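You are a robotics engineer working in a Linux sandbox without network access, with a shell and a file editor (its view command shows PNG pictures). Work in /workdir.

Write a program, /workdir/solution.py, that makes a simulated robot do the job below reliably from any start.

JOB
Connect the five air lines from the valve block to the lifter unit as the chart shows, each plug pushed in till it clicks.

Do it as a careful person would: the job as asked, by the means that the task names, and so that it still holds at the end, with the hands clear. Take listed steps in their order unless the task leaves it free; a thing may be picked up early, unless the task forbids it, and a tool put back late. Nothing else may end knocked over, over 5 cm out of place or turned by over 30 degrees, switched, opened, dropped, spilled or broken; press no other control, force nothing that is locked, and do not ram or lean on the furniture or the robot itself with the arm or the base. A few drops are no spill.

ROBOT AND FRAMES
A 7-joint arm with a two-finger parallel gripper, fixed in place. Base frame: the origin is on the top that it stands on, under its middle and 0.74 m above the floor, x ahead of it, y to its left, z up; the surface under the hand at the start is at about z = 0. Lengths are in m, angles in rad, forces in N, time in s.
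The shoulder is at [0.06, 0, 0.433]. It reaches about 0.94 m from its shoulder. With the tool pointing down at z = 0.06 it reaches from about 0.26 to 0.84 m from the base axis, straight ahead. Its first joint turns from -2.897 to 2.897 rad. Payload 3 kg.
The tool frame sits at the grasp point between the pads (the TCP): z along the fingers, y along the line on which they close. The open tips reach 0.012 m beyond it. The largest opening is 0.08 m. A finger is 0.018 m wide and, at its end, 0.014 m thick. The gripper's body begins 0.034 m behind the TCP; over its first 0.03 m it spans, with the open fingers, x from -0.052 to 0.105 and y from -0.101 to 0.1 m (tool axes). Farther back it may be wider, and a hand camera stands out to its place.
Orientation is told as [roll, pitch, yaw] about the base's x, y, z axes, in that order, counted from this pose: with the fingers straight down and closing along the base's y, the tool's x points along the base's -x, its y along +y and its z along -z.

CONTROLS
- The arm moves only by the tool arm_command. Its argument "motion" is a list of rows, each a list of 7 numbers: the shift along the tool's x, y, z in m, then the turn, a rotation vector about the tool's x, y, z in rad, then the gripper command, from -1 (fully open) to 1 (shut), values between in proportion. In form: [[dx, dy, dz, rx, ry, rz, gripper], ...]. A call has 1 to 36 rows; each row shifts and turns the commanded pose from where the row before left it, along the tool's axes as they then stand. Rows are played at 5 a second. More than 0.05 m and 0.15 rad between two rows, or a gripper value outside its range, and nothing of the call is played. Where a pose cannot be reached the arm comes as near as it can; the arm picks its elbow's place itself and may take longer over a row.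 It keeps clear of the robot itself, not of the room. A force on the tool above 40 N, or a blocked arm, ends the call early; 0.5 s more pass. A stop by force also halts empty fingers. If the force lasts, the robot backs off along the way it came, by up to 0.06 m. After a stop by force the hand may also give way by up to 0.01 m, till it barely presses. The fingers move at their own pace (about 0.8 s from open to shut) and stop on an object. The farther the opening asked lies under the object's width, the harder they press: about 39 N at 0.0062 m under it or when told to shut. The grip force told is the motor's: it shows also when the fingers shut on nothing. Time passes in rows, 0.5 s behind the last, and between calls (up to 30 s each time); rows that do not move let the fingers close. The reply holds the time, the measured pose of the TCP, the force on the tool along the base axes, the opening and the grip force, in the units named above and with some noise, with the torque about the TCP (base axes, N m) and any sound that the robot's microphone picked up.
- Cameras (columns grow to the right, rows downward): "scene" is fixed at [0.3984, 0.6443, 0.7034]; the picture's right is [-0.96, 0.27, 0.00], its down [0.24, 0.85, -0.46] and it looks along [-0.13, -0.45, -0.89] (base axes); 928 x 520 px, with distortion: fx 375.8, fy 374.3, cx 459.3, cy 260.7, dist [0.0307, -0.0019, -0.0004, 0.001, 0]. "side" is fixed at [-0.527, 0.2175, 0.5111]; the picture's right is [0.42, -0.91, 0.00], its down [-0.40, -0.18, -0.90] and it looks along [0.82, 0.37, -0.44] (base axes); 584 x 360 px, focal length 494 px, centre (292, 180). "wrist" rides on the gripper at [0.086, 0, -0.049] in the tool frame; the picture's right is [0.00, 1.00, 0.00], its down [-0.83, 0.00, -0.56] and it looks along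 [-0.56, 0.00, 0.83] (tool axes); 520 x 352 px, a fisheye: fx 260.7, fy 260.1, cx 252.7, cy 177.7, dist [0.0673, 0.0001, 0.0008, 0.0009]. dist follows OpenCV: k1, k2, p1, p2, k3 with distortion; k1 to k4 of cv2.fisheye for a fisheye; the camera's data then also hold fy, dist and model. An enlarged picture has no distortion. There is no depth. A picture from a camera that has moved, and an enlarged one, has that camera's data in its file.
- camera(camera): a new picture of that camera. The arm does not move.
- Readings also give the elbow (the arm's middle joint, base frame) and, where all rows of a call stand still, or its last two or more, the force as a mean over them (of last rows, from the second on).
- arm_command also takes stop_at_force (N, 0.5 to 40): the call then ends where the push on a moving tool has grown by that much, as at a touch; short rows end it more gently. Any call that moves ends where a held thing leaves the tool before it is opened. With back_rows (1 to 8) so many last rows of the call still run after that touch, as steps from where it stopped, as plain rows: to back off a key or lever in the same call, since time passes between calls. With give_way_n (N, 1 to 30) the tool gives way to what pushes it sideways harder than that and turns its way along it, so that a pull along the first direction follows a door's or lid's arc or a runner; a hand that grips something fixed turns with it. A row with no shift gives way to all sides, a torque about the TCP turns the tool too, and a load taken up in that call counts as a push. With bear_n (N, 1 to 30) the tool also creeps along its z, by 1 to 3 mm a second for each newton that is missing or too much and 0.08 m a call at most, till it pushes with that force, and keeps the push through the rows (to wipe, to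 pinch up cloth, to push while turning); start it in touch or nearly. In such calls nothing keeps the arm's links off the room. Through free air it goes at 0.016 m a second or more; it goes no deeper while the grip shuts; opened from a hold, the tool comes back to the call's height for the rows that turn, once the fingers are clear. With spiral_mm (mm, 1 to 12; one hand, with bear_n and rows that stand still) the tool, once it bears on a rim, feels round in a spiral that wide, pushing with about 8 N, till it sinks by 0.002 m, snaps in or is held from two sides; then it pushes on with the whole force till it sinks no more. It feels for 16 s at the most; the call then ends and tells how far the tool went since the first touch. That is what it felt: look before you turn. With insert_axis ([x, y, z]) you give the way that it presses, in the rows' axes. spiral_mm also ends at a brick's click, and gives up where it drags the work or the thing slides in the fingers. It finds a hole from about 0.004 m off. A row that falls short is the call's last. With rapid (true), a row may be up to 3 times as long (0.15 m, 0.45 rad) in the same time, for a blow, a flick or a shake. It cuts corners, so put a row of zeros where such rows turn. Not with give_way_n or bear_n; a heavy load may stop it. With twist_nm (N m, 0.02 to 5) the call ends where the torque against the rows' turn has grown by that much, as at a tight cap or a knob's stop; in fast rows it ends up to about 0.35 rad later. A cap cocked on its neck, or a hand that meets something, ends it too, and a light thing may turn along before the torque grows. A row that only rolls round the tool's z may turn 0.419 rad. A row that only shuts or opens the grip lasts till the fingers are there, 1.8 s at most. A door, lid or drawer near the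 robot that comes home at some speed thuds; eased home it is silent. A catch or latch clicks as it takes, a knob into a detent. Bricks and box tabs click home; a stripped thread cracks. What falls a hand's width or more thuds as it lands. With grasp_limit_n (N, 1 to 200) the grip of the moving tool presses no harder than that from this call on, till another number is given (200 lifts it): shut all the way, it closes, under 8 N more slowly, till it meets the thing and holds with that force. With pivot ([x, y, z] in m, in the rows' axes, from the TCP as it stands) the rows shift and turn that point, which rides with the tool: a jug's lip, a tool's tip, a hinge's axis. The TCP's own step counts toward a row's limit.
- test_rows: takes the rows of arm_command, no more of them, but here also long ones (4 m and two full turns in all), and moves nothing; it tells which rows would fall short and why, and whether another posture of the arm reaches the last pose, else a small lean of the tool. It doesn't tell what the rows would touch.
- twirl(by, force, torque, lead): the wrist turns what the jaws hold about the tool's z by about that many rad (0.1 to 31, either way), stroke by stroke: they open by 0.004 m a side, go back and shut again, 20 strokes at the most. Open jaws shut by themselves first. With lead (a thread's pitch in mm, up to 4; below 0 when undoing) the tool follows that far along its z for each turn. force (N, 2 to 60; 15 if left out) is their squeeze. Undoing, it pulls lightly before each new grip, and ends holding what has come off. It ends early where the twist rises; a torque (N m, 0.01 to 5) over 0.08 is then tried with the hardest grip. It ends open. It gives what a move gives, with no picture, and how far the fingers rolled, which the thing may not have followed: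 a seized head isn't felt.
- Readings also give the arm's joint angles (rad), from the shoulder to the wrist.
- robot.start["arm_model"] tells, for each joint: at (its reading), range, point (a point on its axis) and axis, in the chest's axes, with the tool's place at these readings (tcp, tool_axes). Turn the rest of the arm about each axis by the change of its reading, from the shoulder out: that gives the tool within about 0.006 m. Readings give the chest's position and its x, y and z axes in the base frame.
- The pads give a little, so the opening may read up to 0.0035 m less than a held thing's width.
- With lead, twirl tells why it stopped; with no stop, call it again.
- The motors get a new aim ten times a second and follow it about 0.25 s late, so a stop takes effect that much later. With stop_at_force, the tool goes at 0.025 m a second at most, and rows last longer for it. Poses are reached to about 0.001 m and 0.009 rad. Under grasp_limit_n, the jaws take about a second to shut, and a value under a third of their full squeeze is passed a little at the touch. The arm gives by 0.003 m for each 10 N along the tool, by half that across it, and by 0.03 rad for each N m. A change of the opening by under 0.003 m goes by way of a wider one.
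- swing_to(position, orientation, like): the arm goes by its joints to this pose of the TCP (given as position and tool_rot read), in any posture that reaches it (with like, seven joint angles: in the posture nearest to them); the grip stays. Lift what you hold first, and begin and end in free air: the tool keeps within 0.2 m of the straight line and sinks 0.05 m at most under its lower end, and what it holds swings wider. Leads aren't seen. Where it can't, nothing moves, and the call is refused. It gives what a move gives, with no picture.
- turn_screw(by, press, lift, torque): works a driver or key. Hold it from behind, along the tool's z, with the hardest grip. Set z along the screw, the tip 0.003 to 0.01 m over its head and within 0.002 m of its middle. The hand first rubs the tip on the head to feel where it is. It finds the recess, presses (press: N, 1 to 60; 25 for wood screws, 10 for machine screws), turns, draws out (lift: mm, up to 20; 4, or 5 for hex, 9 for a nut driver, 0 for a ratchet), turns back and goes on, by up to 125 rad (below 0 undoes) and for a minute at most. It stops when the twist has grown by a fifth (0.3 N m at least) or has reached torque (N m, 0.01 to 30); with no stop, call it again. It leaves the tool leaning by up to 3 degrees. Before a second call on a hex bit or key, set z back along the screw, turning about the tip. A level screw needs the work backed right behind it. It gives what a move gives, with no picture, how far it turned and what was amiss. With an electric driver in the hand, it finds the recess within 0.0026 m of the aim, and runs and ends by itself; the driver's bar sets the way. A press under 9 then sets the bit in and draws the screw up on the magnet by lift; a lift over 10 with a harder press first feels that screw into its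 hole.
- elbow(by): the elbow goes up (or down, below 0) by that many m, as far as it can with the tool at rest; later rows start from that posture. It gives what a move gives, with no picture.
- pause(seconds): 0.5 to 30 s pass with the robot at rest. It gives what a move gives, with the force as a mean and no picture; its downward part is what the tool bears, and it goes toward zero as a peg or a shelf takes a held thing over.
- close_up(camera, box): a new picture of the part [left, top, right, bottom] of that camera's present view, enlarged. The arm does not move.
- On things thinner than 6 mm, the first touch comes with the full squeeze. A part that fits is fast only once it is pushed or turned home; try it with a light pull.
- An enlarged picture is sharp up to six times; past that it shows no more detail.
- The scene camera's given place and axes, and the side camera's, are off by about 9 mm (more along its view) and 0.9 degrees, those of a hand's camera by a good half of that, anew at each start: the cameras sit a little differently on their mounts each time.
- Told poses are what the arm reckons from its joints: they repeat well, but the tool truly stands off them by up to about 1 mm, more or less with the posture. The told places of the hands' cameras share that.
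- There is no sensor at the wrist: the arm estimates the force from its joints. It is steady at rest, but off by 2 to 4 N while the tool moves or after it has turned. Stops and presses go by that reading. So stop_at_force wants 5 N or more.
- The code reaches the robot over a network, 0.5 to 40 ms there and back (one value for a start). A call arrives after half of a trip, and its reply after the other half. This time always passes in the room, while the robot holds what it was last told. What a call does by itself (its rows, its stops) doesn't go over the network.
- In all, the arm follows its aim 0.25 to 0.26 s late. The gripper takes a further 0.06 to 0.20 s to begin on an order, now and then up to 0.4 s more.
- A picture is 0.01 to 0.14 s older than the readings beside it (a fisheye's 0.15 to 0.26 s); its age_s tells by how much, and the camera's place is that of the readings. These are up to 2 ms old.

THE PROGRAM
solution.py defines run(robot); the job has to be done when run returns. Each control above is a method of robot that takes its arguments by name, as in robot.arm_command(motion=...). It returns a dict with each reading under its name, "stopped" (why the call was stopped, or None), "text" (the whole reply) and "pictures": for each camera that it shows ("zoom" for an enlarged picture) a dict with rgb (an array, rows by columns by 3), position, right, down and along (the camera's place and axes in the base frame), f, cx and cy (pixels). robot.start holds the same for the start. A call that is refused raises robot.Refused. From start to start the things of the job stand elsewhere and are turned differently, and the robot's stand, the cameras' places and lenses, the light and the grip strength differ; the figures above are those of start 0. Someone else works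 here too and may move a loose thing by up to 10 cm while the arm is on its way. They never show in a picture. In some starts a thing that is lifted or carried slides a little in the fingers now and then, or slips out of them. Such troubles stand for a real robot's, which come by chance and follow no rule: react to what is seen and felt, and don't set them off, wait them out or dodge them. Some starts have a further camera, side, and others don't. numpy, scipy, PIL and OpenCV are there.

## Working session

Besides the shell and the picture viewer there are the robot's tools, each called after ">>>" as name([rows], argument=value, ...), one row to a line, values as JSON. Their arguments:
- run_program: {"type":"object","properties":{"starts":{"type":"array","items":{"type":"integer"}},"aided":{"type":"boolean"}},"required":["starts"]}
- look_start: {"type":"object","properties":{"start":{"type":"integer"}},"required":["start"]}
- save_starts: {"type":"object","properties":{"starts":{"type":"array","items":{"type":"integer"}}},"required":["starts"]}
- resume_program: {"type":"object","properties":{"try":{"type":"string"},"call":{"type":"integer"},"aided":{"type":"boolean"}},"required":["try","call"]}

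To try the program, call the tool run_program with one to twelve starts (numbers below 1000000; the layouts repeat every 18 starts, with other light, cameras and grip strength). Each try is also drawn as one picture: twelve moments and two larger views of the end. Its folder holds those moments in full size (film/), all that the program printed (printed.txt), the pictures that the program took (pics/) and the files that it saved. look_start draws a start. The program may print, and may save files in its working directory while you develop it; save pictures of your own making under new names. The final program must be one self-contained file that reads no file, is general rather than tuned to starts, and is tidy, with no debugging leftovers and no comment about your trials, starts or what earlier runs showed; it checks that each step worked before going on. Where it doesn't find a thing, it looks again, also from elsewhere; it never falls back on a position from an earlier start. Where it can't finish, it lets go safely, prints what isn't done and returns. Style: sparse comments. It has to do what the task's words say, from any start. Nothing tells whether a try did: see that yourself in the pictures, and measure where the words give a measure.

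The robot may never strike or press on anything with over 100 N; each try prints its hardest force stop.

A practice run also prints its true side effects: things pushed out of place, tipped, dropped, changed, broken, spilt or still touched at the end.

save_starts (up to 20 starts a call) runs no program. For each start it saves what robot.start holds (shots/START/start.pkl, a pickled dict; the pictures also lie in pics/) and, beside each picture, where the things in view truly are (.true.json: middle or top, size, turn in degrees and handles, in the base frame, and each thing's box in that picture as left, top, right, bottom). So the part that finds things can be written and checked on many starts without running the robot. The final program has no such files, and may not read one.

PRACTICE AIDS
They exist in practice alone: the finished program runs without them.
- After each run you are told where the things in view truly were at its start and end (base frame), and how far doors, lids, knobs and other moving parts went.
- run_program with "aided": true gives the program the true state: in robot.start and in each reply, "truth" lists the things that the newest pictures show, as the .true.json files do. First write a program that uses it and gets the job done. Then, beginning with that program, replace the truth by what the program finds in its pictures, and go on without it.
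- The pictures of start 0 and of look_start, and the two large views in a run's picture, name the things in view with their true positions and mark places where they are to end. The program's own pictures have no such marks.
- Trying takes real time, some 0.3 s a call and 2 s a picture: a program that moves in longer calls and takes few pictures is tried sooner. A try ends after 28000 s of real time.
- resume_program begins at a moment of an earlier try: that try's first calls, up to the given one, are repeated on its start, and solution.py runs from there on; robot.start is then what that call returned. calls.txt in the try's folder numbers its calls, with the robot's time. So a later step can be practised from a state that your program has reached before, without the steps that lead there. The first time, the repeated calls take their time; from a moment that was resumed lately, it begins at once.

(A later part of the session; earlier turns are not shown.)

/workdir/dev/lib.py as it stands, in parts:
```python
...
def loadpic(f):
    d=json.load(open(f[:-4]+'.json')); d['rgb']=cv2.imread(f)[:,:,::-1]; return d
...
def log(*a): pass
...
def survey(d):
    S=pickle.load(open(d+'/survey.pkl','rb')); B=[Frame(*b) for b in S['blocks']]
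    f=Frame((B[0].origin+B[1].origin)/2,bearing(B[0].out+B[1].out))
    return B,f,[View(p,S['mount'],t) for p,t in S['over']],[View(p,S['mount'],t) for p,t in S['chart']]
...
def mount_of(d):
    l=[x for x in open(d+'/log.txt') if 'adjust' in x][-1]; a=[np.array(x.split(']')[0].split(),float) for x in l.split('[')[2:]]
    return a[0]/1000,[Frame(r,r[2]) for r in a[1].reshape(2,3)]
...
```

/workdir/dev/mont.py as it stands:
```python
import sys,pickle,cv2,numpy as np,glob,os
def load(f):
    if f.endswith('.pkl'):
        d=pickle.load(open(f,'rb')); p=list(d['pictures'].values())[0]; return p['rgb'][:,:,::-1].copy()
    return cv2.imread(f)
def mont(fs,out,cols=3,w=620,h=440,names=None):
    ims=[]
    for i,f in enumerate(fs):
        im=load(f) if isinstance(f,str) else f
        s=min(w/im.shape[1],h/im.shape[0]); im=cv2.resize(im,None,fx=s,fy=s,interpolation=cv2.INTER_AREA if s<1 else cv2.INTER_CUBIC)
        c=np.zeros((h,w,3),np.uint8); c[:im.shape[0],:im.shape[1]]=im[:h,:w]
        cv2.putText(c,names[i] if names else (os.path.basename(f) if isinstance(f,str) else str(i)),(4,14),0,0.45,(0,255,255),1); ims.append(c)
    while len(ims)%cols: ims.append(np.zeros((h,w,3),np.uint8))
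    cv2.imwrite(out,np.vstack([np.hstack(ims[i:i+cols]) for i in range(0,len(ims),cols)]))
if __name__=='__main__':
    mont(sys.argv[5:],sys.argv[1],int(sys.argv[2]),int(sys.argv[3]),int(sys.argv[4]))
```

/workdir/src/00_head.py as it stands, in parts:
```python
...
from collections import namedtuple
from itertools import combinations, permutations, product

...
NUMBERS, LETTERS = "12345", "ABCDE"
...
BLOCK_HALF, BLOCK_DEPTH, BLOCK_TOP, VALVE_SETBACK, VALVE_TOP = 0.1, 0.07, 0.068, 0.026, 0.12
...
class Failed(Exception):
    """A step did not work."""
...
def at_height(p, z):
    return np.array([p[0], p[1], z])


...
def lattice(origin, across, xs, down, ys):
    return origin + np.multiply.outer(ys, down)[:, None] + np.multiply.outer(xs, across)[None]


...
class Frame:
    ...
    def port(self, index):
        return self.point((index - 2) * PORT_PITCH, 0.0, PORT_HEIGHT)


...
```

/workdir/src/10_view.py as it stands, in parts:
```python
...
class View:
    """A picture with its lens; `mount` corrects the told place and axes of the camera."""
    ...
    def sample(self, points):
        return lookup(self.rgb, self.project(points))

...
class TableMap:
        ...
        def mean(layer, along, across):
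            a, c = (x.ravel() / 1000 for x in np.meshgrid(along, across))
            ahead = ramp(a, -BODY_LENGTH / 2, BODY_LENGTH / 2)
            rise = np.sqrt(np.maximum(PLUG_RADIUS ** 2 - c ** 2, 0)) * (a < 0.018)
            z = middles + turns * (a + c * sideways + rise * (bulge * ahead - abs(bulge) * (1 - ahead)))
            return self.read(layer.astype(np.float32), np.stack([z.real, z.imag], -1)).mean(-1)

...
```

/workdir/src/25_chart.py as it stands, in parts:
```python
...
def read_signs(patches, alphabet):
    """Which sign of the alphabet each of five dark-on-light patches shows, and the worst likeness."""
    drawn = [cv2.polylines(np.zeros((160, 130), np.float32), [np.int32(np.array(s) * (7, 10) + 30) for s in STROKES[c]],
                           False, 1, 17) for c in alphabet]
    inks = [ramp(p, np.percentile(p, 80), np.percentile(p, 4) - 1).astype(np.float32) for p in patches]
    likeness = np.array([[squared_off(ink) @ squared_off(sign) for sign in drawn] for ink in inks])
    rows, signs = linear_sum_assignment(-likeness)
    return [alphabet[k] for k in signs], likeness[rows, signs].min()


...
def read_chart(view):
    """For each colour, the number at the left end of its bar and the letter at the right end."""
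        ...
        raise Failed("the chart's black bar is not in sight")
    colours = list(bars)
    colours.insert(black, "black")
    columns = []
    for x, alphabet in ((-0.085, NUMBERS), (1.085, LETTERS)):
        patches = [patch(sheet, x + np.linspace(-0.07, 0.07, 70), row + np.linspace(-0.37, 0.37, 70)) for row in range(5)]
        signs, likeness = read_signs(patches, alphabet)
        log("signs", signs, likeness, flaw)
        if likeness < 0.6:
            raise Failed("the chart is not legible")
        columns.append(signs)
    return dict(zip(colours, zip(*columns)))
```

View /workdir/v/m.png

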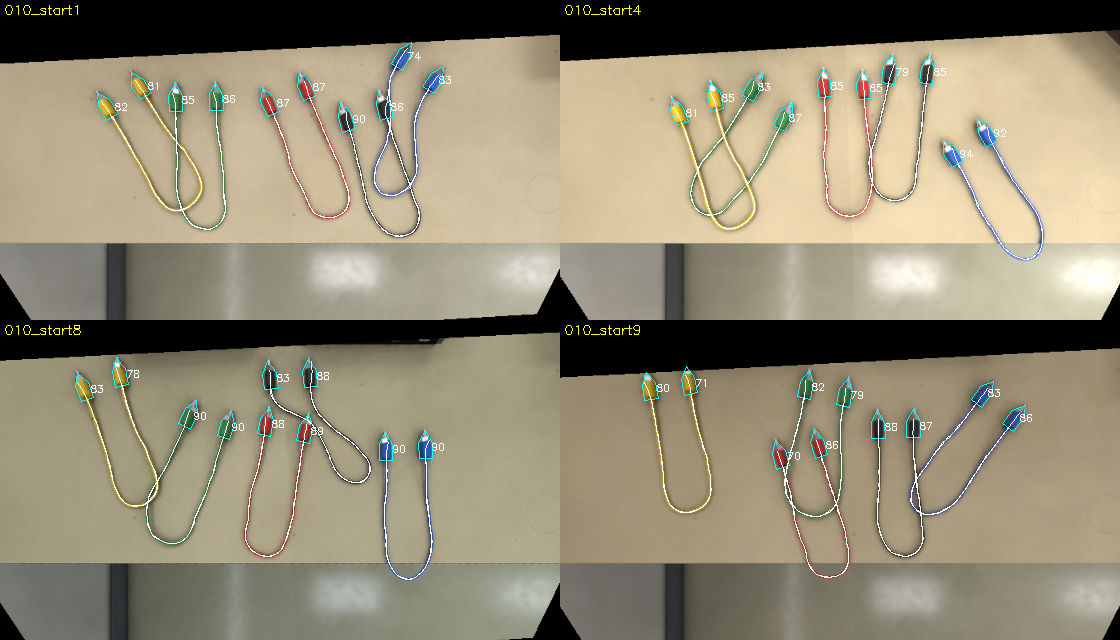

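```bash
cd /workdir && cat >> src/25_chart.py <<'E'
def read_labels(views, block):
    """The names of a block's five ports, from the strip on top of it."""
    readings = []
    for view, alphabet in product(views, (NUMBERS, LETTERS)):
        patches = [view.sample(lattice(at_height(block.port(i), BLOCK_TOP), block.right, np.linspace(-0.016, 0.016, 70),
                                       block.out, np.linspace(-0.024, -0.001, 60))).mean(-1) for i in range(5)]
        with suppress(Failed):
            readings.append(read_signs(patches, alphabet))
    names, likeness = max(readings, key=lambda reading: reading[1], default=(None, 0))
    log("labels", sorted([("".join(n), round(float(l), 2)) for n, l in readings], key=lambda r: -r[1])[:5])
    if likeness < 0.5:
        raise Failed("the ports' labels are not legible")
    return names


E
sed -i 's/^from itertools import/from contextlib import suppress\nfrom itertools import/' src/00_head.py
sed -i 's/if likeness < 0.6:/if likeness < 0.5:/; s/np.array(s) \* (7, 10) + 30/np.array(s) * (WW, 10) + 30/; s/False, 1, 17)/False, 1, TH)/' src/25_chart.py
cd dev; cat > t7.py <<'E'
from lib import *
import lib
D=[]
for s in (1,2,3,4,5,8,9):
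    d=f'../runs/010_start{s}'; B,f,O,C=survey(d); M,_=mount_of(d)
    D.append((s,B,[View(loadpic(x),M) for x in sorted(glob.glob(d+'/pics/*_zoom.png'))[2:8]],C))
for lib.WW,lib.TH in ((7,17),(6,20),(7,24),(6,24),(5.5,24),(7,28),(6,28)):
    L=[]; lib.log=lambda *a:L.append(a)
    for s,B,V,C in D:
        if s in (2,4,9):
            with suppress(Failed): read_chart(C[0])
        for b in B:
            with suppress(Failed): read_labels(V,b)
    print(lib.WW,lib.TH,np.array([l[2] for l in L if l[0]=='signs']).round(2),[f'{l[1][0][0]}:{l[1][0][1]}' for l in L if l[0]=='labels'][:8])
for l in L:
    if l[0]=='labels': print(l[1])
E
python t7.py | tr -d "'"
```

```text
7 17 [0.66 0.6  0.75 0.56 0.69 0.59] [51342:0.01, ABCDE:0.89, 32415:0.05, ABCDE:0.78, DCBAE:0.0, ABCDE:0.8, 15432:-0.07, ABCDE:0.91]
6 20 [0.75 0.63 0.76 0.58 0.73 0.61] [15342:0.05, ABCDE:0.86, 32415:0.06, ABCDE:0.74, 15342:-0.02, ABCDE:0.79, 15432:-0.02, ABCDE:0.88]
7 24 [0.74 0.62 0.75 0.56 0.72 0.6 ] [15342:0.04, ABCDE:0.82, 32415:0.11, ABCDE:0.7, 15342:-0.02, ABCDE:0.75, 13425:0.0, ABCDE:0.85]
6 24 [0.73 0.63 0.75 0.57 0.72 0.61] [15342:0.07, ABCDE:0.79, 32415:0.11, ABCDE:0.68, 15342:0.01, ABCDE:0.72, 13425:0.04, ABCDE:0.81]
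5.5 24 [0.73 0.65 0.75 0.59 0.72 0.62] [15342:0.09, ABCDE:0.76, 32415:0.11, ABCDE:0.66, 15342:0.02, ABCDE:0.69, 13425:0.06, ABCDE:0.77]
7 28 [0.73 0.63 0.74 0.57 0.71 0.61] [15342:0.06, ABCDE:0.74, 13245:0.13, ABCDE:0.64, 15342:0.0, ABCDE:0.67, 13425:0.03, ABCDE:0.75]
6 28 [0.73 0.65 0.75 0.59 0.71 0.62] [15342:0.1, ABCDE:0.7, 32415:0.11, ABCDE:0.59, 15342:0.03, ABCDE:0.63, 13425:0.07, ABCDE:0.69]
[(15342, 0.1), (EDCAB, -0.01), (CDBAE, -0.14), (32541, -0.29)]
[(ABCDE, 0.7), (ABCDE, 0.54), (ABCDE, 0.38), (41235, 0.15), (43512, -0.08)]
[(32415, 0.11), (15342, 0.09), (DEBAC, 0.03), (42315, 0.01), (AEDCB, -0.07)]
[(ABCDE, 0.59), (ABCDE, 0.55), (ABCDE, 0.19), (41235, 0.14), (15234, 0.08)]
[(15342, 0.03), (ACBDE, -0.03), (52341, -0.14), (DEBAC, -0.16)]
[(ABCDE, 0.63), (ABCDE, 0.47), (ABCDE, 0.38), (41235, 0.09), (43512, -0.08)]
[(13425, 0.07), (CABDE, -0.02), (42315, -0.09), (AECDB, -0.17)]
[(ABCDE, 0.69), (ABCDE, 0.58), (41235, 0.16), (21435, 0.04), (ACBDE, -0.06)]
[(12345, 0.11), (15342, 0.11), (CEBAD, 0.11), (52341, 0.06), (CDBAE, -0.15)]
[(ABCDE, 0.73), (CADEB, 0.0), (54312, -0.23), (43512, -0.25)]
[(14325, 0.24), (13524, 0.14), (12354, 0.05), (ACDBE, -0.05), (AECBD, -0.09)]
[(ABCDE, 0.67), (ABCDE, 0.53), (ABCDE, 0.24), (41235, 0.18), (43512, -0.07)]
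[(42315, 0.11), (13542, 0.05), (CABDE, -0.03), (AEDCB, -0.03)]
[(ABCDE, 0.68), (ABCDE, 0.52), (41532, 0.09), (ABCED, -0.03), (43512, -0.09)]
```

```bash
cd /workdir && sed -i 's/(WW, 10)/(6, 10)/; s/1, TH)/1, 18)/' src/25_chart.py && cd dev && python - <<'E'
from lib import *
import lib
ims=[]; rs=lib.read_signs
def spy(p,a):
    if a==LETTERS: ims.append(np.dstack([np.hstack(p)]*3).astype(np.uint8))
    return rs(p,a)
lib.read_signs=spy
d='../runs/010_start2'; B,f,O,C=survey(d); M,_=mount_of(d)
V=[View(loadpic(x),M) for x in sorted(glob.glob(d+'/pics/*_zoom.png'))[2:8]]
with suppress(Failed): read_labels([V[1],V[2],V[3],C[0]],B[0])
with suppress(Failed): read_labels([V[0],V[4],V[5]],B[1])
read_chart(C[0])
mont(ims,'../v/m.png',2,420,84,['']*len(ims))
E
```

```text
(no output)
```

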